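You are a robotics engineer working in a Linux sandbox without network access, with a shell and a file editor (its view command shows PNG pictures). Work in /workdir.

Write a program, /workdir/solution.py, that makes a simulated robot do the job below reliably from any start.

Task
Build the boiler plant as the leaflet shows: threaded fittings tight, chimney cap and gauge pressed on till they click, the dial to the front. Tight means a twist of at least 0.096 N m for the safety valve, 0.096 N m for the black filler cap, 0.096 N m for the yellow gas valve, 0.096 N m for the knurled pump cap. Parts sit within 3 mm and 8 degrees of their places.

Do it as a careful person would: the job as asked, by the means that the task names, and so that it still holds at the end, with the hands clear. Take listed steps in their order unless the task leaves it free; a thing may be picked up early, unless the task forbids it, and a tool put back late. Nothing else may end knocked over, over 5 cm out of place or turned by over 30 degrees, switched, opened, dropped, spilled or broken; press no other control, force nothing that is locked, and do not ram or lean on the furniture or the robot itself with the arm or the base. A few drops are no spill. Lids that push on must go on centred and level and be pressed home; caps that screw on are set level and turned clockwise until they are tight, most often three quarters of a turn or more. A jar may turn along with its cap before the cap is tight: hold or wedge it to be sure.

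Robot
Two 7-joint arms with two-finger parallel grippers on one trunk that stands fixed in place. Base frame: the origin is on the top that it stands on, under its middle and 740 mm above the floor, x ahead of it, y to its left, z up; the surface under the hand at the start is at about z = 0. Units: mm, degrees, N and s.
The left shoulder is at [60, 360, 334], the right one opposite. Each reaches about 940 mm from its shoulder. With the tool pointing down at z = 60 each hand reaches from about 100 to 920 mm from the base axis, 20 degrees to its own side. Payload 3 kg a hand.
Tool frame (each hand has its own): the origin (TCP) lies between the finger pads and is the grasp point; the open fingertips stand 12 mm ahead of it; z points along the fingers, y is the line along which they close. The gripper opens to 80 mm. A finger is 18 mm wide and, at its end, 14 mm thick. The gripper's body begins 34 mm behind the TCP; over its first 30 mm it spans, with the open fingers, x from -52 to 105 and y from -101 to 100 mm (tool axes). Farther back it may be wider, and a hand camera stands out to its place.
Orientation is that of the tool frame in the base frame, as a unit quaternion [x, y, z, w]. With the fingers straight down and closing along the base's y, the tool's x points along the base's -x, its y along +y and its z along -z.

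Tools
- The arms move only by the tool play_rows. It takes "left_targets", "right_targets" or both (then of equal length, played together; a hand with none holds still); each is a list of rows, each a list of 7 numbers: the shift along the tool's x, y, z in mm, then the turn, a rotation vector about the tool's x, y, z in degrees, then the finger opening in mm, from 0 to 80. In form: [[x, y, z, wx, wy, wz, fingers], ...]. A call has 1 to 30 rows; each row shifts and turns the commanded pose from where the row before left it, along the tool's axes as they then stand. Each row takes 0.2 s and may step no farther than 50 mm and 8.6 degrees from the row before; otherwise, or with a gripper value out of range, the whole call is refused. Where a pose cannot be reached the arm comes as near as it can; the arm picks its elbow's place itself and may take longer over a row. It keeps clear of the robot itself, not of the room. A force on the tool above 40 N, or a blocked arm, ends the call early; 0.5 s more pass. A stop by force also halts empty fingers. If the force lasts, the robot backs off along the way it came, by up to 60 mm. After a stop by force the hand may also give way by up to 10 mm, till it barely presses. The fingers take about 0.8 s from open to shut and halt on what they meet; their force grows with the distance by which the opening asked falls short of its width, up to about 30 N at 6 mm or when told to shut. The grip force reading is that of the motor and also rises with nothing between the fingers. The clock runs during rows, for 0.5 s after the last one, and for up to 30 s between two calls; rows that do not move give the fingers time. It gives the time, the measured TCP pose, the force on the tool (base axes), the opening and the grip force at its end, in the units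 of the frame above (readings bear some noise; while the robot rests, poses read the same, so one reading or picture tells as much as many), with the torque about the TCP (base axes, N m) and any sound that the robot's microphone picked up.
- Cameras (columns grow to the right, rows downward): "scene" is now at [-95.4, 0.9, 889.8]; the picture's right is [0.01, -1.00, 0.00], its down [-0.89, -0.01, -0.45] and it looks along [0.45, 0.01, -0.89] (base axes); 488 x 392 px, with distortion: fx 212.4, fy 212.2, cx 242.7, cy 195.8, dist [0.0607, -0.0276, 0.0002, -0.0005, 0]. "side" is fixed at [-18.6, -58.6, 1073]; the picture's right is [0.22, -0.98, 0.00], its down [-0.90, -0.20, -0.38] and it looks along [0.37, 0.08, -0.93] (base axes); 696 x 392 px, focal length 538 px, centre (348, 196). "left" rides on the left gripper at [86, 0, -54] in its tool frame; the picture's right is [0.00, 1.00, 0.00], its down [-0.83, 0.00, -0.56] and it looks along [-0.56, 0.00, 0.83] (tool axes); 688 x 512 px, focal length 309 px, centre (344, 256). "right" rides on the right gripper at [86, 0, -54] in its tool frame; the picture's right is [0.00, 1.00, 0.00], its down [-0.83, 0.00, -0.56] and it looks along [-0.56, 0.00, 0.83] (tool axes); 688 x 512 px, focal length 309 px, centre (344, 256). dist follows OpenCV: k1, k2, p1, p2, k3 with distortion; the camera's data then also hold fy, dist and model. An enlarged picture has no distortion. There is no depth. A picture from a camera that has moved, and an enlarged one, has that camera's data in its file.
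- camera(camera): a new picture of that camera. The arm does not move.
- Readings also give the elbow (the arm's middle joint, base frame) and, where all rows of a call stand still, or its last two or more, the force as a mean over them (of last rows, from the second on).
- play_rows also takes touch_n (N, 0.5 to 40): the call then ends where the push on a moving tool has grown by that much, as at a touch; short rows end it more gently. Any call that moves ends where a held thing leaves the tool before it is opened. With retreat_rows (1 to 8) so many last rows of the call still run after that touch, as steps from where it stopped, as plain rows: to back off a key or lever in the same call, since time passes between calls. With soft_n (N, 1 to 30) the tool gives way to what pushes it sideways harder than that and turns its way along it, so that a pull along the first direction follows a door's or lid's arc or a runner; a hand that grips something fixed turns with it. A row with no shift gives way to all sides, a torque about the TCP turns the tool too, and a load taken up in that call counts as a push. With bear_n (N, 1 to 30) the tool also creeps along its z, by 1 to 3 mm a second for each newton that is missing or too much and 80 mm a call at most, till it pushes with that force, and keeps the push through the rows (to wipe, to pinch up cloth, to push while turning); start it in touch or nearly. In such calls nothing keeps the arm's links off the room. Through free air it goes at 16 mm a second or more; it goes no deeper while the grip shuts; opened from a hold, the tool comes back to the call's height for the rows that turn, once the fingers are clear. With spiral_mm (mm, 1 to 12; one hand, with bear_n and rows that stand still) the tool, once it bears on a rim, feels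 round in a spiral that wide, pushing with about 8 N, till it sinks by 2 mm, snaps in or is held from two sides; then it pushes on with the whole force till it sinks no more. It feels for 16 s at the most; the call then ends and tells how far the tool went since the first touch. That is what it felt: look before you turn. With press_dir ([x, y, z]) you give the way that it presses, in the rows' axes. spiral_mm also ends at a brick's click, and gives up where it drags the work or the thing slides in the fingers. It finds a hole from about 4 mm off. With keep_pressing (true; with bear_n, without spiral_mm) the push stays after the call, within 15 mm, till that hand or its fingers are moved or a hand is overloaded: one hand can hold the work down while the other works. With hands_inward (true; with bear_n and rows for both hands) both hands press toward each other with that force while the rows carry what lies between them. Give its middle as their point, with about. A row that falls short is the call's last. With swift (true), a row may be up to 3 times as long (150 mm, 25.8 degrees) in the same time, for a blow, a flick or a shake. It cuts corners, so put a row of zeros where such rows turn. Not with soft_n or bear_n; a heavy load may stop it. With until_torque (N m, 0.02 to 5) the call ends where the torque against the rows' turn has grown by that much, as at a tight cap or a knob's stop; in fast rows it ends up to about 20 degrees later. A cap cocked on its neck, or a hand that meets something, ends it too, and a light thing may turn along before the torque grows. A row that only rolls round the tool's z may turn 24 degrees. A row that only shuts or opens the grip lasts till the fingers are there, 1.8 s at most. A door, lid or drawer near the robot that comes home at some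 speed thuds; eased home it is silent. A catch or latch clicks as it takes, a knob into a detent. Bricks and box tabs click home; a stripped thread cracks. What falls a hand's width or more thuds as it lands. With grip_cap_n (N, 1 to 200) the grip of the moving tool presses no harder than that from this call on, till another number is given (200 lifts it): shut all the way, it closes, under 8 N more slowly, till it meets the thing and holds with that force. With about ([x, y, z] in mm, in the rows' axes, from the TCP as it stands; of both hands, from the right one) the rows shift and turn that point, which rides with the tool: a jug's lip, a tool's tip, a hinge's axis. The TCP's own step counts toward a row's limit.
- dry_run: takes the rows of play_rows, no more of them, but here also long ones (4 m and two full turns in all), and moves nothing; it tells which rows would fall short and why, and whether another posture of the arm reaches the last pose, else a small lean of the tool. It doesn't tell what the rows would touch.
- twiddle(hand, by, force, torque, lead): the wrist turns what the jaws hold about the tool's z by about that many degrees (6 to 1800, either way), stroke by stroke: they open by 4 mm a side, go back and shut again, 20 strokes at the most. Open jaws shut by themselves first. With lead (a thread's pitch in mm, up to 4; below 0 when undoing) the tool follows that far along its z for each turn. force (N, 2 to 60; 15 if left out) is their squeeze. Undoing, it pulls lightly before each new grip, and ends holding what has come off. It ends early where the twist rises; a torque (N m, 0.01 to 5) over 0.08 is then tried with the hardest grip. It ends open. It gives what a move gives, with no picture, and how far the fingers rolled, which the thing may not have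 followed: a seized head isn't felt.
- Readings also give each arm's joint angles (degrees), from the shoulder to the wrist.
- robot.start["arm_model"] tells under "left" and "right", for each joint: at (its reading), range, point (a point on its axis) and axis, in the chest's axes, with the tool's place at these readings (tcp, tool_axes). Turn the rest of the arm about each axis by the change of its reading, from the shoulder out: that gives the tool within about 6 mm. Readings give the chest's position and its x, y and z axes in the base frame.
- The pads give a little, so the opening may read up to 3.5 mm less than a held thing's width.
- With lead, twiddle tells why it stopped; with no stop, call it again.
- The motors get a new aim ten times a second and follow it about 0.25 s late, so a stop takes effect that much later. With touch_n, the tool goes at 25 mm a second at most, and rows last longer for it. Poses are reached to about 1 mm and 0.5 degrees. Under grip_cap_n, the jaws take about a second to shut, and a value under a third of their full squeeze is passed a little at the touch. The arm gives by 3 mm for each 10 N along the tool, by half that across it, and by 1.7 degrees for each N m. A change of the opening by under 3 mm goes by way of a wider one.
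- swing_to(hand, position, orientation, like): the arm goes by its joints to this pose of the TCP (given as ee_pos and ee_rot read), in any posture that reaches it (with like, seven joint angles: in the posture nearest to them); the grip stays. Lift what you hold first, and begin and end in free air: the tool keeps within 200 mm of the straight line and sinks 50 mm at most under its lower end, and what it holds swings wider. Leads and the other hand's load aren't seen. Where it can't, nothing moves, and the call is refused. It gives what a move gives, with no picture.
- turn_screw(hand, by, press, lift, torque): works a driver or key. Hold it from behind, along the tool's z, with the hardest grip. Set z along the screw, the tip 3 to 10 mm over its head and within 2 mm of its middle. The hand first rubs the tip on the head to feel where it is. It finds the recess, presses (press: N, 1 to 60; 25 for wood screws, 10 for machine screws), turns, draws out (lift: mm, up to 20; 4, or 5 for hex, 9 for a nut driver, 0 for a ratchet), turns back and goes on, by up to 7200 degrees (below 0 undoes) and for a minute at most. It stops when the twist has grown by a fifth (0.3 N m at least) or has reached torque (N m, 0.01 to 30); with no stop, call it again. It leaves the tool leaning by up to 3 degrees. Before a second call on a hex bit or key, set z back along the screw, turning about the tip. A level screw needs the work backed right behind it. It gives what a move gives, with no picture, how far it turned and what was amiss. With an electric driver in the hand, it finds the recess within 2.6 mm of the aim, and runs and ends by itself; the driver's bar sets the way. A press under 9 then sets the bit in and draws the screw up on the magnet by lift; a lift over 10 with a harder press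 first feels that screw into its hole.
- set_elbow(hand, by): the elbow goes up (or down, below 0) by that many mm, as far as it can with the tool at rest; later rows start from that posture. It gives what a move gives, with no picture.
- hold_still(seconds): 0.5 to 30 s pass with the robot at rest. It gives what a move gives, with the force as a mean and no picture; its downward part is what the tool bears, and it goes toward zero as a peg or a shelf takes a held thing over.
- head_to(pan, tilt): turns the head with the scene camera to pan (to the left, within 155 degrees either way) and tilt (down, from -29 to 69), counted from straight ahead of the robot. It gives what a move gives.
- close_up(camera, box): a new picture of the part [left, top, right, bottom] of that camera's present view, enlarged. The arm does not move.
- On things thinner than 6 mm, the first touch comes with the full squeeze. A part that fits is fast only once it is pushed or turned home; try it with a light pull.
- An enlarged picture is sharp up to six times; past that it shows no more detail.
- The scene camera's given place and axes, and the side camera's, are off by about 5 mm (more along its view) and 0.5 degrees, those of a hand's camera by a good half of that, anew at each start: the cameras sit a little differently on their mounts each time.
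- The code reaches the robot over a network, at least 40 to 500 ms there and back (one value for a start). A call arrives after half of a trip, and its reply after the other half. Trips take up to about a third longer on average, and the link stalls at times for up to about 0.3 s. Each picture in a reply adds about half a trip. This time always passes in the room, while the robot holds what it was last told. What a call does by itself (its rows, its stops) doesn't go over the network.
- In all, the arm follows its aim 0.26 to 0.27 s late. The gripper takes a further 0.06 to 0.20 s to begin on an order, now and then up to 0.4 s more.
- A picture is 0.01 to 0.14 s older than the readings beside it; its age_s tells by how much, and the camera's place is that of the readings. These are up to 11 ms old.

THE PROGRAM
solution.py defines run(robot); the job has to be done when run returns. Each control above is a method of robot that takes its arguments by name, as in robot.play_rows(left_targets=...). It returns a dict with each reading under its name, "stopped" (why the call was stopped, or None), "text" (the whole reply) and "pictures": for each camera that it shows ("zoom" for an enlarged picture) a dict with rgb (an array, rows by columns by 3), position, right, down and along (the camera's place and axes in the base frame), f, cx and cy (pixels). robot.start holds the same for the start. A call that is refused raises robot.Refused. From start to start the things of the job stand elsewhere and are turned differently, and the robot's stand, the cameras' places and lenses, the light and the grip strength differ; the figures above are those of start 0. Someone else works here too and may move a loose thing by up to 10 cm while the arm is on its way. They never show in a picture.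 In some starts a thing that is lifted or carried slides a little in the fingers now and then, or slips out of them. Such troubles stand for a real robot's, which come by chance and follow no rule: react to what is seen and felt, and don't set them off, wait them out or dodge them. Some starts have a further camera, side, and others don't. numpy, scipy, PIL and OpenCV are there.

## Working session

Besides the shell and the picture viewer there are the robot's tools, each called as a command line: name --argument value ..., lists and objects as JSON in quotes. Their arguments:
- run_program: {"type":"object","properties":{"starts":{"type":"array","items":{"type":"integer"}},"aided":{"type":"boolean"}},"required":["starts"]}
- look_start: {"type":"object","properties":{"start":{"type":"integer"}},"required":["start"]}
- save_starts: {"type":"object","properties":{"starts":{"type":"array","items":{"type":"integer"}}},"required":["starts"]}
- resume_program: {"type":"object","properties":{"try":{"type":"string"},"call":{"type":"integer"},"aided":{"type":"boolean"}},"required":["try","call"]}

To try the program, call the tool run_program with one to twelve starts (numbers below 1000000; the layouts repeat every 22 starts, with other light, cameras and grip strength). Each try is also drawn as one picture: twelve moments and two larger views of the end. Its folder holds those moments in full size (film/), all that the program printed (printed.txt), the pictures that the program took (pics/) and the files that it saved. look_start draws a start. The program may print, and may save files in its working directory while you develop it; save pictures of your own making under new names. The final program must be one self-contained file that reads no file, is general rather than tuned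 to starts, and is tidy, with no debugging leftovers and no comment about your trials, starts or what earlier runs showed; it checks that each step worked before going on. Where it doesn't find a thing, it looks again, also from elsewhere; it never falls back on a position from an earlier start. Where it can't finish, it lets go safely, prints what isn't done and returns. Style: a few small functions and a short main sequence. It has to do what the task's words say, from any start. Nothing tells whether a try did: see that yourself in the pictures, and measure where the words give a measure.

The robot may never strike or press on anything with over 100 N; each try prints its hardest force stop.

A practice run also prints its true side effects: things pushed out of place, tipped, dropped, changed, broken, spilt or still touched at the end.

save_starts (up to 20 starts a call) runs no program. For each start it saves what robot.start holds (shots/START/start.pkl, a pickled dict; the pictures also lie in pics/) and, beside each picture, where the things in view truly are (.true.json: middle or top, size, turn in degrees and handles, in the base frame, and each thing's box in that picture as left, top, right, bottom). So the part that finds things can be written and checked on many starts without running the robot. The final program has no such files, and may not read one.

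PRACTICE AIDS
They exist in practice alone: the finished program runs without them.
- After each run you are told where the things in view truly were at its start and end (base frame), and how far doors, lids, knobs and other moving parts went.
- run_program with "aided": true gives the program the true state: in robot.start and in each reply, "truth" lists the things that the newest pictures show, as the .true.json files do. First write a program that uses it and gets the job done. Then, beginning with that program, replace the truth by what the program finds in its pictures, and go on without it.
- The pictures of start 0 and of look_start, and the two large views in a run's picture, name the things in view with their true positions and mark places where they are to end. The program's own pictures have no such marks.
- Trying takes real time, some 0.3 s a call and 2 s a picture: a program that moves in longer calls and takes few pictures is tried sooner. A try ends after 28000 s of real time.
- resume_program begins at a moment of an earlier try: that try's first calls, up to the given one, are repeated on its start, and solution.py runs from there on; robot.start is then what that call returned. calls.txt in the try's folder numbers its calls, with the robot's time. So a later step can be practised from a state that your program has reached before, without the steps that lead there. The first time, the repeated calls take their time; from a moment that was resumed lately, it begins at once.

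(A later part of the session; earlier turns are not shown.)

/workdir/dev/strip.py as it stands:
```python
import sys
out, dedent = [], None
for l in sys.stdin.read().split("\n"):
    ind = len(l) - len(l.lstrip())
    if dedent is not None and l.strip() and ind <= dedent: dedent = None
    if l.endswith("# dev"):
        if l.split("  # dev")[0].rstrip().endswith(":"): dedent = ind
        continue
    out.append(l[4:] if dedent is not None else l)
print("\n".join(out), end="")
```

```bash
cd /workdir; ls; cat limits; cat build.sh; wc -l src/*; cat src/60_grasp*
```

```text
__pycache__
bak
build.sh
data
dev
limits
pics
resume.txt
runs
shots
solution.py
src
start0
tmp
5 520
#!/bin/bash
# build.sh [extra file]: dev build with hooks; build.sh final: tidy build
cd /workdir
if [ "$1" = final ]; then cat src/*.py | python3 dev/strip.py > solution.py
else cat src/*.py dev/hooks.py $1 > solution.py; fi
python3 -m py_compile solution.py && wc -l solution.py
    86 src/00_head.py
   155 src/10_shapes.py
   180 src/20_kit.py
    92 src/25_room.py
   230 src/40_arm.py
   109 src/45_view.py
   114 src/50_edges.py
   296 src/55_colours.py
   283 src/60_grasp.py
   276 src/70_skills.py
   152 src/90_main.py
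  1973 total


# ---------------------------------------------------------------- choosing grasps

Grasp = namedtuple("Grasp", "cost arm pose width opening goal stroke", defaults=[None, 0])
Goal = namedtuple("Goal", "pose hosts depth finish")
RELEASE, BARRED = np.array([0, 5]), 100
CHANCE = np.random.default_rng(1)


def ticks(half, step):
    return np.arange(-(half // step), half // step + 1) * step


def firmness(on_pad):
    """How widely (mm) a pad bears on a face, given by its points (x, z) from the pad's middle."""
    weight = np.clip((9 - abs(on_pad).max(2)) / 4, 0, 1)[..., None]
    share = weight / (weight.sum(1, keepdims=True) + 1e-6)
    scatter = ((share * on_pad ** 2).sum(1) - (share * on_pad).sum(1) ** 2).sum(1)
    return np.minimum(np.sqrt(scatter + 0.5), 4.5) * weight.max((1, 2))


def pad_places(face, points, width):
    """Where (x, z) the pads can close on a face with the hand clear of these points; how firm, also after a slide."""
    size, out = np.linalg.norm(face, axis=1).max(), abs(points[:, 1]) - width / 2
    across = ticks(size + 7, 1.3 + size / 12)
    x, central = points[:, 0] - across[:, None], abs(points[:, 1]) < 24
    fingers, palm = (abs(x) < 10.5) & (out > 0.6) & (out < 34), abs(x) < 21
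    box, camera = central & (abs(x + 36) < 19), central & (abs(x - 92) < 20)
    deepest = (points[:, 2] + np.select([fingers, palm, box, camera], [-13, 33.2, 39.5, 43], 999)).min(1)
    places = np.stack(np.broadcast_arrays(across[:, None], np.minimum(across - 3, deepest[:, None])), -1).reshape(-1, 2)
    on_pad = face[:, ::2] - places[:, None] - [0, 3]
    return places, firmness(on_pad), firmness(on_pad + [0, 7])


@lru_cache(None)
def holds(part):
    """Tool poses, in a part's frame, that hold it: each with its width, its flaw and a number for its direction."""
    found, skin = [], part.shape.skin(1.5 + part.shape.radius / 40)
    flips = turn("z", [0] if part.round else [0, 180])
    for (centre, width, high, broad), tilt, flip in itertools.product(part.grips, range(-175, 181, 5), flips):
        turned = turn("y", tilt) @ TOOL_DOWN @ flip
        face = [(x, 0, z) for x in ticks(broad, 1 + broad / 6) for z in ticks(high, 1 + high / 8)]
        places, firm, slid = pad_places(carry(inv(turned), face), carry(inv(centre @ turned), skin), width)
        places, firm = places[firm > 0.8], (0.7 * firm + 0.3 * np.minimum(firm, slid))[firm > 0.8]
        tools = turned @ frame(np.insert(places, 1, 0, axis=1))
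        flaw = 7 / firm + abs(tools[:, 0, 3]) * (0.05 + part.shape.area / 15000) + max(width - 66, 0) / 4
        drawn_back = tools[:, :3, 3] * -np.sign(turned[:3, 2].round(3))
        better = (drawn_back >= drawn_back[:, None] - 1).all(2) & (flaw < flaw[:, None] + 0.03)
        rank = flaw - 0.02 * drawn_back.sum(1) + np.arange(len(flaw)) * 1e-7
        keep = ~(better & (rank < rank[:, None])).any(1)
        found.append(np.broadcast_arrays(width, flaw[keep], len(found)) + (centre @ tools[keep],))
    return [np.concatenate(column) for column in zip(*found)]


def lean_costs(poses, tools, widths):
    """For each hold (rows) and each pose of the part (columns), what the tool's lean costs; the table bars some."""
    x, y, z, height = np.moveaxis(poses[:, 2] @ tools, 2, 0)
    lowest = np.minimum.reduce([12 * z - 9 * abs(x) - (widths[:, None] / 2 + 17) * abs(y),
                                -36 * z - 18 * abs(x) - 99 * abs(y), 100 * x - 50 * z - 22 * abs(y)])
    return 4 * (1 + z) + 2 * abs(x) + 5 * abs(y) + BARRED * ((z > -0.35) | (height + lowest < 0.9))


def plainly_blocked(tools, widths, relief):
    """At which tool poses some corner of the hand, with its fingers at these widths, is in a thing or a post."""
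    points = HAND_CORNERS + widths[:, None, None] / 2 * np.sign(HAND_CORNERS) * [0, 1, 0] * (HAND_CORNERS[:, 2:] > -30)
    points = carry(tools.astype("f4"), points.astype("f4"))
    blocked = relief.depth(points, 0).max(1) > 0
    near = ~blocked & (post_room(tools[:, None, :3, 3]) < 130)
    blocked[near] = post_room(points[near]) < POST_GAP
    return blocked


def reach_costs(poses, tools, widths, leans, kinds, relief):
    """These lean costs plus the strain, for each arm; for the strain, holds of one direction count alike."""
    k, t = np.nonzero(leans < BARRED)
    leans[k, t] += BARRED * plainly_blocked(poses[t] @ tools[k], widths[k], relief)
    k, t = np.nonzero(leans < BARRED)
    _, first, same = np.unique(kinds[k] * len(poses) + t, return_index=True, return_inverse=True)
    costs = np.array([leans, leans])
    for arm, cost in zip(ARMS, costs if len(k) else []):
        strain = arm.strain(poses[t[first]] @ tools[k[first]], relief)[1][same]
        cost[k, t] += strain + BARRED * (strain > 8)
    return costs


def room_costs(tools, openings, relief, wanted=True):
    """For each wanted tool pose, what the nearness of things to the hand costs, with its fingers at these openings."""
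    room, free = np.zeros(len(tools)), np.ones(len(tools), bool) & wanted
    fingers = np.concatenate([finger_points(opening) for opening in openings])
    room[free] = relief.room(tools[free], fingers)
    near = (room > 0.9) & (post_room(tools[:, None, :3, 3]) < 150)
    if near.any():
        room[near] = np.minimum(room[near], post_room(carry(tools[near], np.r_[fingers, BODY_POINTS][::2])) - POST_GAP)
    room[room > 0.9] = np.minimum(room[room > 0.9], 0.6 * relief.room(tools[room > 0.9], SWEPT_POINTS) + 0.2)
    return np.where(room > 0.9, 5 / room.clip(0.9), BARRED)


def with_room_to_turn(costs, goal):
    """Costs of stances round a part's axis, raised for a part to be screwed where the hand can't turn clockwise."""
    ahead = [np.roll(costs, k, -1).clip(0, 12) for k in range(costs.shape[-1] // 6 + 1)]
    return costs + (np.mean(np.maximum.accumulate(ahead), axis=0) - ahead[0]) / 2 * (goal.finish == "screw")


def plan(part, goal, limit, relief, whim):
    """The cheapest grasp under a limit with which an arm can take a part to a goal."""
    twins = turn("z", np.degrees(np.arctan2(part.pose[2, 1], part.pose[2, 0])) * part.round) @ part.twins
    (widths, flaws, kinds, tools), both = holds(part), (part.pose @ twins, goal.pose() @ part.twins)
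    leans = [lean_costs(poses, tools, widths) for poses in both]
    keep = flaws + leans[0].min(1) + leans[1].min(1) + 2 < limit
    widths, flaws, kinds, tools = widths[keep], flaws[keep], kinds[keep], tools[keep]
    taking, setting = (reach_costs(poses, tools, widths, lean[keep], kinds, relief) for poses, lean in zip(both, leans))
    taking += flaws[:, None] + whim * CHANCE.random((2, kinds.max(initial=0) + 1, len(twins)))[:, kinds]
    floors, best, budget = (taking.min(2) + setting.min(2)).min(0) + 1.5, None, 600
    for k in np.argsort(floors):
        budget -= 10 if best else 1
        if floors[k] > limit or budget < 0:
            break
        room = room_costs(both[1] @ tools[k], widths[k] + RELEASE, relief, setting[:, k].min(0) < limit)
        costs = taking[:, k] + with_room_to_turn(setting[:, k] + room, goal).min(1, keepdims=True)
        for opening in np.minimum(widths[k] + [16, 7], 80):
            total = costs + 8 / (opening - widths[k])
            total += room_costs(both[0] @ tools[k], [opening], relief, total.min(0) < limit)
            side, twin = np.unravel_index(total.argmin(), total.shape)
            if total.min() < limit:
                limit = total.min()
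                best = Grasp(limit, ARMS[side], twins[twin] @ tools[k], widths[k], opening, goal)
    return best


def first_plan(part, goals, whim=0):
    """The cheapest grasp toward the first of these goals that there is one for."""
    relief = Relief([part])
    return next(filter(None, (plan(part, goal, limit + whim, relief, whim) for goal in goals for limit in (7, 30))), None)


def turning_grasp(part, whim):
    """The grasp that gives a part on its thread the longest and safest strokes."""
    (widths, flaws, kinds, tools), relief = holds(part), Relief([part])
    stances, strokes = shift(*part.pose[:2, 3], part.place[2, 3]) @ turn("z", range(0, -360, -3)), np.arange(3, 112, 3)
    flaws = flaws + whim * CHANCE.random(len(flaws)) + 4 * (widths.max() - widths)
    leans = lean_costs(stances, tools, widths) + flaws[:, None]
    best, limit = None, 40

    def totals(costs):
        worst = np.maximum.accumulate([np.roll(costs, -k, -1) for k in range(len(strokes) + 1)])[1:]
        return worst.T + 150 / strokes

    for k in np.argsort(leans[:, 0]):
        if leans[k, 0] + 3 > limit:
            break
        costs = leans[k] + room_costs(stances @ tools[k], widths[k] + RELEASE, relief)
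        for arm in ARMS if totals(costs).min() < limit - 0.3 else []:
            strain = arm.strain(stances @ tools[k], relief)[1]
            total = totals(costs + strain + BARRED * (strain > 8))
            if total.min() < limit:
                (stance, stroke), limit = np.unravel_index(total.argmin(), total.shape), total.min()
                pose = inv(part.pose) @ stances[stance] @ tools[k]
                best = Grasp(limit, arm, pose, widths[k], widths[k] + RELEASE[1], stroke=strokes[stroke])
    return best


def final_goal(part):
    return Goal(lambda: shift(z=part.thread) @ part.place, part.hosts, part.depth - part.thread, part.finish)


def holder_goals(part):
    """The part's holder, if it has one, that is free, and the part does not stand upright in or near it."""
    if part.holder is None or apart(frame(part.pose[:3, 3]), frame((RACK.pose @ part.holder)[:3, 3]))[0] < 6 * part.pose[2, 2]:
        return []
    free = Relief([part, RACK]).depth(carry(RACK.pose @ part.holder, part.shape.cloud), 3).max() < 0
    return [Goal(lambda: RACK.pose @ part.holder, [RACK], 8, None)] * int(free)


def free_spots(part):
    """Three flat spots with room round them for the hand, between the boards' outer ends, and out of the way."""
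    ends = np.concatenate([carry(board.pose, board.shape.corners)[:, 1] for board in (BOARD, RACK)])
    spots = bench_grid(15, (200, ends.min()), (570, min(ends.max(), BENCH[1, 1] - 70))).reshape(-1, 3)
    relief, ring = Relief([part]), bench_grid(12, (-132, -132), (133, 133)).reshape(-1, 3)
    spots[:, 2] = relief.depth(spots, 0)
    reach, heights = np.linalg.norm(ring, axis=1), relief.depth(spots[:, None] + ring, 5)
    cost = np.sqrt((np.maximum(heights + 10 - reach / 20, 0) ** 2).mean(1)) + abs(spots - [350, 0, 0]).sum(1) / 100
    under = relief.depth(spots[:, None] + min(part.shape.radius + 3, 75) * np.r_[SIGHTS, SIGHTS / 2] * [1, 1, 0], 0)
    cost += BARRED * ((abs(under) > 0.6).any(1) | (spots[:, 2] > 11)) + np.maximum(170 - post_room(spots[:, None]), 0) / 5
    cost += BARRED * (abs(carry(inv(PLATE.pose), spots)) < np.add([160, 110, 99], part.shape.radius)).all(1)
    for awaited in {*loose()[:1]} - {part}:
        cost += np.maximum(280 - np.linalg.norm(spots - awaited.middle, axis=1), 0) / 8
    for _ in range(3):
        spot = spots[cost.argmin()]
        if cost.min() < BARRED:
            yield spot
        cost += BARRED * (np.linalg.norm(spots - spot, axis=1) < 130)


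def laid_down(part, sides):
    """Poses in which a part, turned as one of these sides and then headed any way, rests flat at a free spot."""
    relief = Relief([part])
    for side, spot, heading in itertools.product(sides, free_spots(part), range(0, 360, 45)):
        pose = turn("z", heading) @ side @ frame(-part.shape.middle)
        corners = carry(pose, part.shape.corners)
        flat = abs(relief.depth(spot + corners * [1, 1, 0], 2)).max() < 0.6
        if flat and not (heading and part.round and side[2, 2] > 0.99):
            yield frame(spot - UP * corners[:, 2].min()) @ pose


def table_goals(part):
    """Goals at free spots for a part: upright ones, then lying ones, or for one on its head, tipping ones."""
    lying = SIDES[2:{1: 6, 2: 4}.get(len(part.twins), 3)]
    lying = turn("y", 120) if part.pose[2, 2] < -0.8 else lying[np.argmax(lying[:, 2, :3] @ part.pose[2, :3])]
    for pose in laid_down(part, [HERE] if part.pose[2, 2] > 0.8 else [HERE, lying]):
        if same_pose(part, pose, part.pose) > 10:
            yield Goal(lambda pose=pose: pose, [], 0, None)


def leads_on(part, goal):
    """Whether a part that has come to this goal could go on to its place or its holder, or be stood up."""
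    with posed({part: shift(z=-1.2) @ goal.pose()}):
        upright = itertools.islice(table_goals(part), 0 if part.pose[2, 2] > 0.8 else 2)
        return first_plan(part, [final_goal(part), *holder_goals(part), *upright])


def can_take(part):
    return plan(part, Goal(lambda: part.pose, [], 0, None), 60, Relief([part]), 0)


def grasp_aside(part, whim, anyhow=False):
    """The grasp that takes a part to its holder or to a free spot; unless anyhow, one from which it can go on.

    A part too near a post is taken with the pads' edges: the grasp is chosen as if it lay a little farther out.
    """
    actual, from_posts = part.pose, part.middle[:2] - POSTS[:, :2]
    outward = unit(from_posts[np.linalg.norm(from_posts, axis=1).argmin()])
    for short in (0, 3, 5, 7, 9) if post_room(part.middle[None]) < 85 else (0,):
        with posed({part: shift(*short * outward) @ actual}):
            goals = itertools.chain([] if short else holder_goals(part), table_goals(part)) if can_take(part) else []
            for step in filter(None, (first_plan(part, [goal], whim) for goal in goals)):
                if anyhow or step.goal.hosts or part.pose[2, 2] < -0.8 or leads_on(part, step.goal):
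                    return step._replace(pose=inv(actual) @ part.pose @ step.pose)
    return None


def next_grasp(part, whim):
    return first_plan(part, [final_goal(part)], whim) or grasp_aside(part, whim)


def stance(arm, part, hold, opening, goal, relief):
    """The turn about its axis with which a part so held is best set at a goal, and what that costs."""
    tools = (turn("z", range(0, 360, 5)) if part.round else part.twins) @ inv(hold)
    poses = goal.pose() @ tools
    costs = room_costs(poses, opening + RELEASE, relief)
    costs += (costs >= BARRED) * -relief.room(poses, hand_points(opening)).clip(max=1) * 10
    costs = with_room_to_turn(costs + arm.strain(poses, relief)[1] + 5 * abs(poses[:, 2, 1]), goal)
    return tools[costs.argmin()] @ hold, costs.min()


def blockers(part, whim):
    """Loose parts that keep the hand from a part: of its nearest neighbours, as few as will do."""
    others = sorted(set(loose()) - {part}, key=lambda each: apart(each.pose, part.pose)[0] - each.shape.radius)
    for count in (1, 3, 6, len(others)):
        poses = {each: each.pose for each in others[:count]}
        with posed(dict.fromkeys(poses)):
            grasp, relief = next_grasp(part, whim), Relief([part])
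        if grasp:
            twist, _ = stance(grasp.arm, part, inv(grasp.pose), grasp.width, grasp.goal, relief)
            tools = np.array([part.pose, grasp.goal.pose() @ twist]) @ grasp.pose
            alone = [Relief(standing(), [item]) for item in poses.items()]
            costs = [(room_costs(tools, [grasp.opening], one) + grasp.arm.strain(tools, one)[1]).sum() for one in alone]
            least = (room_costs(tools, [grasp.opening], Relief(standing())) + grasp.arm.strain(tools, Relief(standing()))[1]).sum()
            return [each for each, cost in zip(poses, costs) if cost > least + 4] or [others[np.argmax(costs)]]
    return []


def in_the_way(part):
    """Whether a loose part lies on the bedplate, or so near that the plant would shut it in."""
    x, y, _ = abs(carry(inv(PLATE.pose) @ part.pose, part.shape.corners)).T
    gap = np.maximum(x - 140, y - 90).min()
    if not 5 < gap < 110:
        return gap <= 5
    with posed({}):
        for each in PARTS[:PARTS.index(part)]:
            each.pose = each.pose if each.built else each.place
        way_out = first_plan(part, [final_goal(part), *itertools.islice(table_goals(part), 1)])
    return not way_out or way_out.cost > 20
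```

```bash
cd /workdir; cat src/00_head.py src/10_shapes.py src/25_room.py
```

```text
"""Builds the boiler plant of the leaflet with two arms and their hand cameras."""
import itertools
from collections import Counter, namedtuple
from contextlib import contextmanager, suppress
from functools import cached_property, lru_cache, partial

import cv2
import numpy as np
from scipy.linalg import block_diag
from scipy.spatial.transform import Rotation

cv2.setNumThreads(1)


# ---------------------------------------------------------------- poses (4 x 4 matrices, mm, degrees)

UP = np.array([0.0, 0.0, 1.0])


def unit(v):
    return v / (np.linalg.norm(v, axis=-1, keepdims=True) + 1e-12)


def frame(at=(0, 0, 0), rot=np.eye(3)):
    """The pose, or stack of poses, with this origin and rotation."""
    at, rot = np.asarray(at, float), np.asarray(rot, float)
    T = np.zeros(np.broadcast_shapes(at.shape[:-1], rot.shape[:-2]) + (4, 4))
    T[..., :3, :3], T[..., :3, 3], T[..., 3, 3] = rot, at, 1
    return T


def shift(x=0.0, y=0.0, z=0.0):
    return frame((x, y, z))


def spin(vector):
    """The pose, or stack of poses, turned by a rotation vector."""
    return frame(rot=Rotation.from_rotvec(np.array(vector, float), degrees=True).as_matrix())


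def turn(axis, angle):
    return spin(np.multiply.outer(np.asarray(angle, float), np.eye(3)["xyz".index(axis)]))


def inv(T):
    back = np.swapaxes(T[..., :3, :3], -1, -2)
    return frame(-(back @ T[..., :3, 3:])[..., 0], back)


def carry(T, points):
    """Points given in the frame (or stack of frames) T, in the frame that T is given in."""
    return np.asarray(points) @ np.swapaxes(T[..., :3, :3], -1, -2) + T[..., None, :3, 3]


def rotvec(T):
    return Rotation.from_matrix(T[..., :3, :3]).as_rotvec(degrees=True)


def angle(u, v):
    return np.degrees(np.arccos(np.clip((unit(u) * unit(v)).sum(-1), -1, 1)))


def nudge(T, step, about):
    """T shifted by step[:3] and turned by the rotation vector step[3:] about a point."""
    step = np.asarray(step, float)
    return frame(about + step[..., :3]) @ spin(step[..., 3:]) @ frame(-np.asarray(about)) @ T


def blend(A, B, share):
    """The poses these shares of the way from A to B."""
    share = np.asarray(share, float)[..., None]
    turned = A[..., :3, :3] @ spin(share * rotvec(inv(A) @ B))[..., :3, :3]
    return frame(A[..., :3, 3] + share * (B - A)[..., :3, 3], turned)


def apart(A, B):
    """The distance and the angle between two poses."""
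    return np.linalg.norm((A - B)[..., :3, 3], axis=-1), np.linalg.norm(rotvec(inv(A) @ B), axis=-1)


def repeated(counts):
    """Each index as often as its count says, and the number of each repeat."""
    index = np.repeat(np.arange(len(counts)), counts)
    return index, np.arange(len(index)) - (np.cumsum(counts) - counts)[index]


# ---------------------------------------------------------------- shapes

MATERIALS = "green enamel wood brass copper lagging black steel red blue yellow white paper".split()
GREEN, ENAMEL, WOOD, BRASS, COPPER, LAGGING, BLACK, STEEL, RED, BLUE, YELLOW, WHITE, PAPER = range(len(MATERIALS))
HERE, QUARTER = np.eye(4), turn("z", 90)


def lathe(material, profile, pose=HERE, sides=24):
    """A turned body; the profile lists radius, height, radius, height ... from the bottom up, outside first."""
    r, z = np.reshape(profile, (-1, 2, 1)).astype(float).transpose(1, 0, 2)
    a = (np.arange(sides) + 0.5) * 2 * np.pi / sides
    r = r * (1 / np.cos(np.pi / sides) if sides <= 6 else 1 + 3.3 / sides ** 2)
    return material, carry(pose, np.stack([r * np.cos(a), r * np.sin(a), z + 0 * a], -1))


def rod(material, radius, low, high, pose=HERE, sides=24, bevel=0.0):
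    return lathe(material, [0, low, radius - bevel, low, radius, low + bevel, radius, high - bevel,
                            radius - bevel, high, 0, high] if bevel else
                 [0, low, radius, low, radius, high, 0, high], pose, sides)


def socket(material, radius, low, high, hole, pose=HERE):
    return lathe(material, [0, low, radius, low, radius, high, hole + 1.2, high, hole, high - 1.2,
                            hole, high - 9, 0, high - 9], pose)


def fence(material, half_x, half_y, profile, pose=HERE):
    """A profile of outward offsets and heights, swept round a rectangle."""
    out, z = np.reshape(profile, (-1, 2, 1)).astype(float).transpose(1, 0, 2)
    sx, sy = np.array([[1, -1, -1, 1], [1, 1, -1, -1]])
    return material, carry(pose, np.stack([sx * (half_x + out), sy * (half_y + out), z + 0 * sx], -1))


def block(material, half_x, half_y, low, high, pose=HERE):
    inward = -min(half_x, half_y)
    return fence(material, half_x, half_y, [inward, low, 0, low, 0, high, inward, high], pose)


def sweep(material, radius, poses):
    """A round tube through poses whose z runs along it."""
    return material, np.concatenate([lathe(material, [radius, 0], T, 12)[1] for T in poses])


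def hidden(points, eye, quads):
    """Which points lie behind one of the quads, seen from eye."""
    q, p = (quads - eye).astype("f4"), (points - eye).astype("f4")
    normal = unit(np.cross(q[:, 2] - q[:, 0], q[:, 3] - q[:, 1]))
    level = (normal * q[:, 0]).sum(1)
    q, normal, level = q[level < 0], normal[level < 0], level[level < 0]
    covered = (p - 0.8 * unit(p)) @ normal.T < level - 0.05
    for k in range(4):
        covered &= p @ np.cross(q[:, k], q[:, k - 1] - q[:, k]).T >= 0
    return covered.any(1)


def spread(count):
    """Directions spread evenly over the sphere."""
    z = 1 - (2 * np.arange(count) + 1) / count
    a = np.arange(count) * np.pi * (3 - 5 ** 0.5)
    return np.column_stack([np.sqrt(1 - z * z) * np.cos(a), np.sqrt(1 - z * z) * np.sin(a), z])


SIGHTS = spread(80)


class Shape:
    """A rigid body made of quad grids: its faces, points along its edges and points on its skin."""

    def __init__(self, *pieces):
        quads, materials, edges = [], [], []
        for material, v in pieces:
            w = np.roll(v, -1, 1)
            q = np.stack([v[:-1], w[:-1], w[1:], v[1:]], 2)
            n = unit(np.cross(q[:, :, 2] - q[:, :, 0], q[:, :, 3] - q[:, :, 1]))
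            quads.append(q.reshape(-1, 4, 3))
            materials.append(np.full(len(quads[-1]), material))
            for edge in ([v[1:-1], w[1:-1], n[:-1], n[1:]], [v[:-1], v[1:], np.roll(n, 1, 1), n]):
                edges.append(np.stack(edge, 2).reshape(-1, 4, 3))
        self.quads, self.materials, self.edges = map(np.concatenate, (quads, materials, edges))
        self.corners = np.unique(self.quads.reshape(-1, 3).round(2), axis=0)
        self.middle = (self.corners.min(0) + self.corners.max(0)) / 2
        self.radius = np.linalg.norm(self.corners - self.middle, axis=1).max()

    def on_quads(self, index, u, v):
        a, b, c, d = self.quads[index].transpose(1, 0, 2)
        u, v = u[:, None], v[:, None]
        return (a + (b - a) * u) * (1 - v) + (d + (c - d) * u) * v

    def skin(self, spacing):
        """Points all over the faces, at most this far apart."""
        sides = np.linalg.norm(self.quads - np.roll(self.quads, -1, 1), axis=2)
        nu, nv = np.ceil(np.maximum(sides[:, :2], sides[:, 2:]).T / spacing + 1e-6).astype(int)
        index, k = repeated((nu + 1) * (nv + 1))
        points = self.on_quads(index, k % (nu + 1)[index] / nu[index], k // (nu + 1)[index] / nv[index])
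        cell = np.round(points / (0.6 * spacing)) @ [1e8, 1e4, 1]
        return points[np.unique(cell, return_index=True)[1]].astype("f4")

    def underside(self, spacing):
        """The part of the skin that lies open toward the shape's z, the way that a hand comes down."""
        points = self.skin(spacing)
        eyes = 900 * np.array([(2, 0, 1), (-2, 0, 1), (0, 2, 1), (0, -2, 1)])
        return points[~np.all([hidden(points, eye, self.quads) for eye in eyes], axis=0)]

    @cached_property
    def cloud(self):
        return self.skin(1.0 if self.radius < 100 else 1.9)

    @cached_property
    def dabs(self):
        """Coloured points on the skin, their materials, and the area that each shows toward each of SIGHTS."""
        normal = np.cross(self.quads[:, 2] - self.quads[:, 0], self.quads[:, 3] - self.quads[:, 1]) / 2
        area = np.cumsum(np.linalg.norm(normal, axis=1) * (self.materials != GREEN))
        k = np.arange(260 if self.radius < 150 else 900) + 0.5
        index = np.searchsorted(area, k / len(k) * area[-1])
        points = self.on_quads(index, k * 0.7549 % 1, k * 0.5698 % 1)
        shown = np.maximum(SIGHTS @ unit(normal[index]).T, 0) * area[-1] / len(k)
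        for row, sight in zip(shown, SIGHTS):
            row[row > 0] *= ~hidden(points[row > 0], self.middle + 2000 * sight, self.quads)
        keep = shown.any(0)
        return points[keep].astype("f4"), self.materials[index[keep]], shown[:, keep].astype("f4")

    @cached_property
    def area(self):
        return self.dabs[2].sum(1).mean()

    @cached_property
    def shares(self):
        """How much each material stands out, beside the one that stands out most; rare colours count more."""
        shares = np.bincount(self.dabs[1], self.dabs[2][SIGHTS[:, 2] > 0].sum(0), len(MATERIALS))
        shares[[STEEL, BLUE, YELLOW, WHITE]] *= [0.25, 3, 3, 3]
        return shares / shares.max()

    @cached_property
    def heart(self):
        """The middle of the material that stands out most."""
        return self.dabs[0][self.dabs[1] == self.shares.argmax()].mean(0)

    @cached_property
    def edge_points(self):
        """Points along the edges, the edges' directions, and the normals of the faces on either side."""
        a, b, n1, n2 = self.edges.transpose(1, 0, 2)
        length = np.linalg.norm(b - a, axis=1)
        count = np.ceil(length / (1 + self.radius / 30)).astype(int) * (length > 0.1) * (angle(n1, n2) > 1)
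        index, k = repeated(count)
        return a[index] + (b - a)[index] * ((k + 0.5) / count[index])[:, None], (b - a)[index], n1[index], n2[index]

    def outline(self, eye):
        """Points on the creases and contours that face eye, the directions across them, and which are contours."""
        points, along, n1, n2 = self.edge_points
        ray = unit(points - eye)
        front1, front2 = (n1 * ray).sum(1) < 0, (n2 * ray).sum(1) < 0
        crease, contour = angle(n1, n2) > 33, front1 != front2
        across = unit(np.cross(np.where(crease[:, None], along, np.cross(ray, n1 + n2)), ray))
        keep = contour | crease & front1
        return points[keep], across[keep], contour[keep]


# ---------------------------------------------------------------- room to move

LENS = shift(86, 0, -54) @ turn("y", -34) @ turn("z", 90)
PALM = Shape(block(WHITE, 18, 96, -44, -34), block(WHITE, 20, 102, -101, -40), block(BLACK, 17, 17, -77, -41, shift(-36)))
WRIST = Shape(block(BLACK, 14, 22, -12.5, 12.5, shift(91, 0, -63) @ turn("y", -33)), rod(WHITE, 46, -160, -101),
              block(BLACK, 34, 15, -97, -76, shift(54)), block(WHITE, 32, 45, -146, -104, shift(y=-45)),
              lathe(WHITE, [0, -101, 34, -101, 34, -88, 20, -40, 0, -40], np.diag([1, 3, 1, 1])),
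              block(BLACK, 18, 32, -130, -101, shift(y=76)))
FINGER = Shape(block(BLACK, 9, 7.35, -6, 12, shift(y=7.35)), block(WHITE, 10, 6.5, -14, -4, shift(y=14.5)),
               block(WHITE, 10.5, 7.25, -34, -14, shift(y=19.25)))
BODY_POINTS = np.concatenate([PALM.underside(6), WRIST.underside(10)])
SWEPT_POINTS = np.concatenate([BODY_POINTS, PALM.underside(14) - 40 * UP, WRIST.underside(16) - 40 * UP])
FINGER_POINTS = FINGER.underside(3.5)
HAND_CORNERS = np.array([(x, side * y, z) for side in (1, -1) for x, y, z in [
    (-9, 3, 12), (9, 3, 12), (-9, 14, 12), (9, 14, 12), (0, 26, -14), (-52, 16, -41), (-52, 16, -76), (96, 21, -46), (108, 21, -62),
    *itertools.product((-18, 18), (15, 55, 95), (-34,)), (-20, 101, -45), (20, 101, -45), (0, 101, -100), (-32, 32, -150)]])
POSTS = np.array([(62, 360, 80), (62, -360, 80), (10, 290, 70), (10, -290, 70), (0, 0, 62)])
POST_GAP = 22
POST_BALLS = np.array([(x, y, z, r) for x, y, r in POSTS for z in range(15, 100 if x == 10 else 400, 50)])
BENCH = np.array([[70, -680], [725, 760]])
MARGINS = np.array([0, 1, 2, 3, 5, 8, 13, 20])
CORNER, EXTENT = np.array([-250, -900]), np.array([1150, 1800])


def finger_poses(opening):
    return turn("z", [0, 180]) @ shift(y=opening / 2)


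def finger_points(opening):
    return carry(finger_poses(opening), FINGER_POINTS).reshape(-1, 3)


def hand_points(opening):
    return np.concatenate([BODY_POINTS, finger_points(opening)])


def post_room(points, posts=POSTS):
    """How far the nearest of these points stays from the robot's own posts, which are widest a little over the table."""
    wider = np.interp(points[..., 2], [25, 28, 50, 80], [-12, 2, 2, 0])
    return np.min([(np.hypot(points[..., 0] - x, points[..., 1] - y) - wider).min(-1) - r for x, y, r in posts], axis=0)


def wall_room(balls):
    """How far the nearest of these balls stays from the wall behind the table."""
    return BENCH[1, 0] + 12 - (balls[..., 0] + balls[..., 3]).max(-1)


@lru_cache(60)
def height_patch(shape, pose):
    """A body from above: its first cell, and for each margin its height (in quarter mm) within that margin."""
    points = carry(np.reshape(pose, (4, 4)), shape.cloud)
    cells = np.clip(np.round(points[:, :2] - CORNER).astype(int), 25, EXTENT - 26)
    first = cells.min(0) - 22
    layers = [np.zeros(cells.max(0) - first + 23, np.int16)]
    np.maximum.at(layers[0], tuple((cells - first).T), (4 * points[:, 2]).astype(np.int16))
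    layers[0] = cv2.morphologyEx(layers[0], cv2.MORPH_CLOSE, np.ones((3, 3), np.uint8))
    for r in np.diff(MARGINS):
        layers.append(cv2.dilate(layers[-1], cv2.getStructuringElement(cv2.MORPH_ELLIPSE, (2 * r + 1, 2 * r + 1))))
    return first, np.stack(layers, -1)


class Relief:
    """The table from above, with the things found on it and a least height for what is not known yet."""

    def __init__(self, without=(), more=(), floor=0):
        self.heights = np.full((*EXTENT, len(MARGINS)), 4 * floor, np.int16)
        for thing, pose in [(t, t.pose) for t in standing() if t not in without] + list(more):
            (x, y), patch = height_patch(thing.shape, tuple(pose.ravel().round(3)))
            part = self.heights[x:x + len(patch), y:y + patch.shape[1]]
            np.maximum(part, patch, out=part)
        self.heights = self.heights.reshape(-1, len(MARGINS))

    def cells(self, points):
        x, y = (np.clip(points[..., k] + (0.5 - CORNER[k]), 0, EXTENT[k] - 1).astype(np.int32) for k in (0, 1))
        return x * EXTENT[1] + y

    def depth(self, points, margin=-1):
        """How far each point lies under the tops within a margin of it."""
        return self.heights[self.cells(points), margin] / 4 - points[..., 2]

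    def room(self, poses, points):
        """For each pose, how near (up to the widest margin) the nearest of the points that it carries comes."""
        room, points = np.full(len(poses), float(MARGINS[-1])), points.astype("f4")
        for first in range(0, len(poses), 100):
            moved = carry(poses[first:first + 100].astype("f4"), points)
            which, k = np.nonzero(self.depth(moved) > -MARGINS[-1])
            near = moved[which, k]
            above = near[:, 2:] - self.heights[self.cells(near)] / np.float32(4)
            np.minimum.at(room, first + which, np.minimum(above, MARGINS).max(1))
        return room
```

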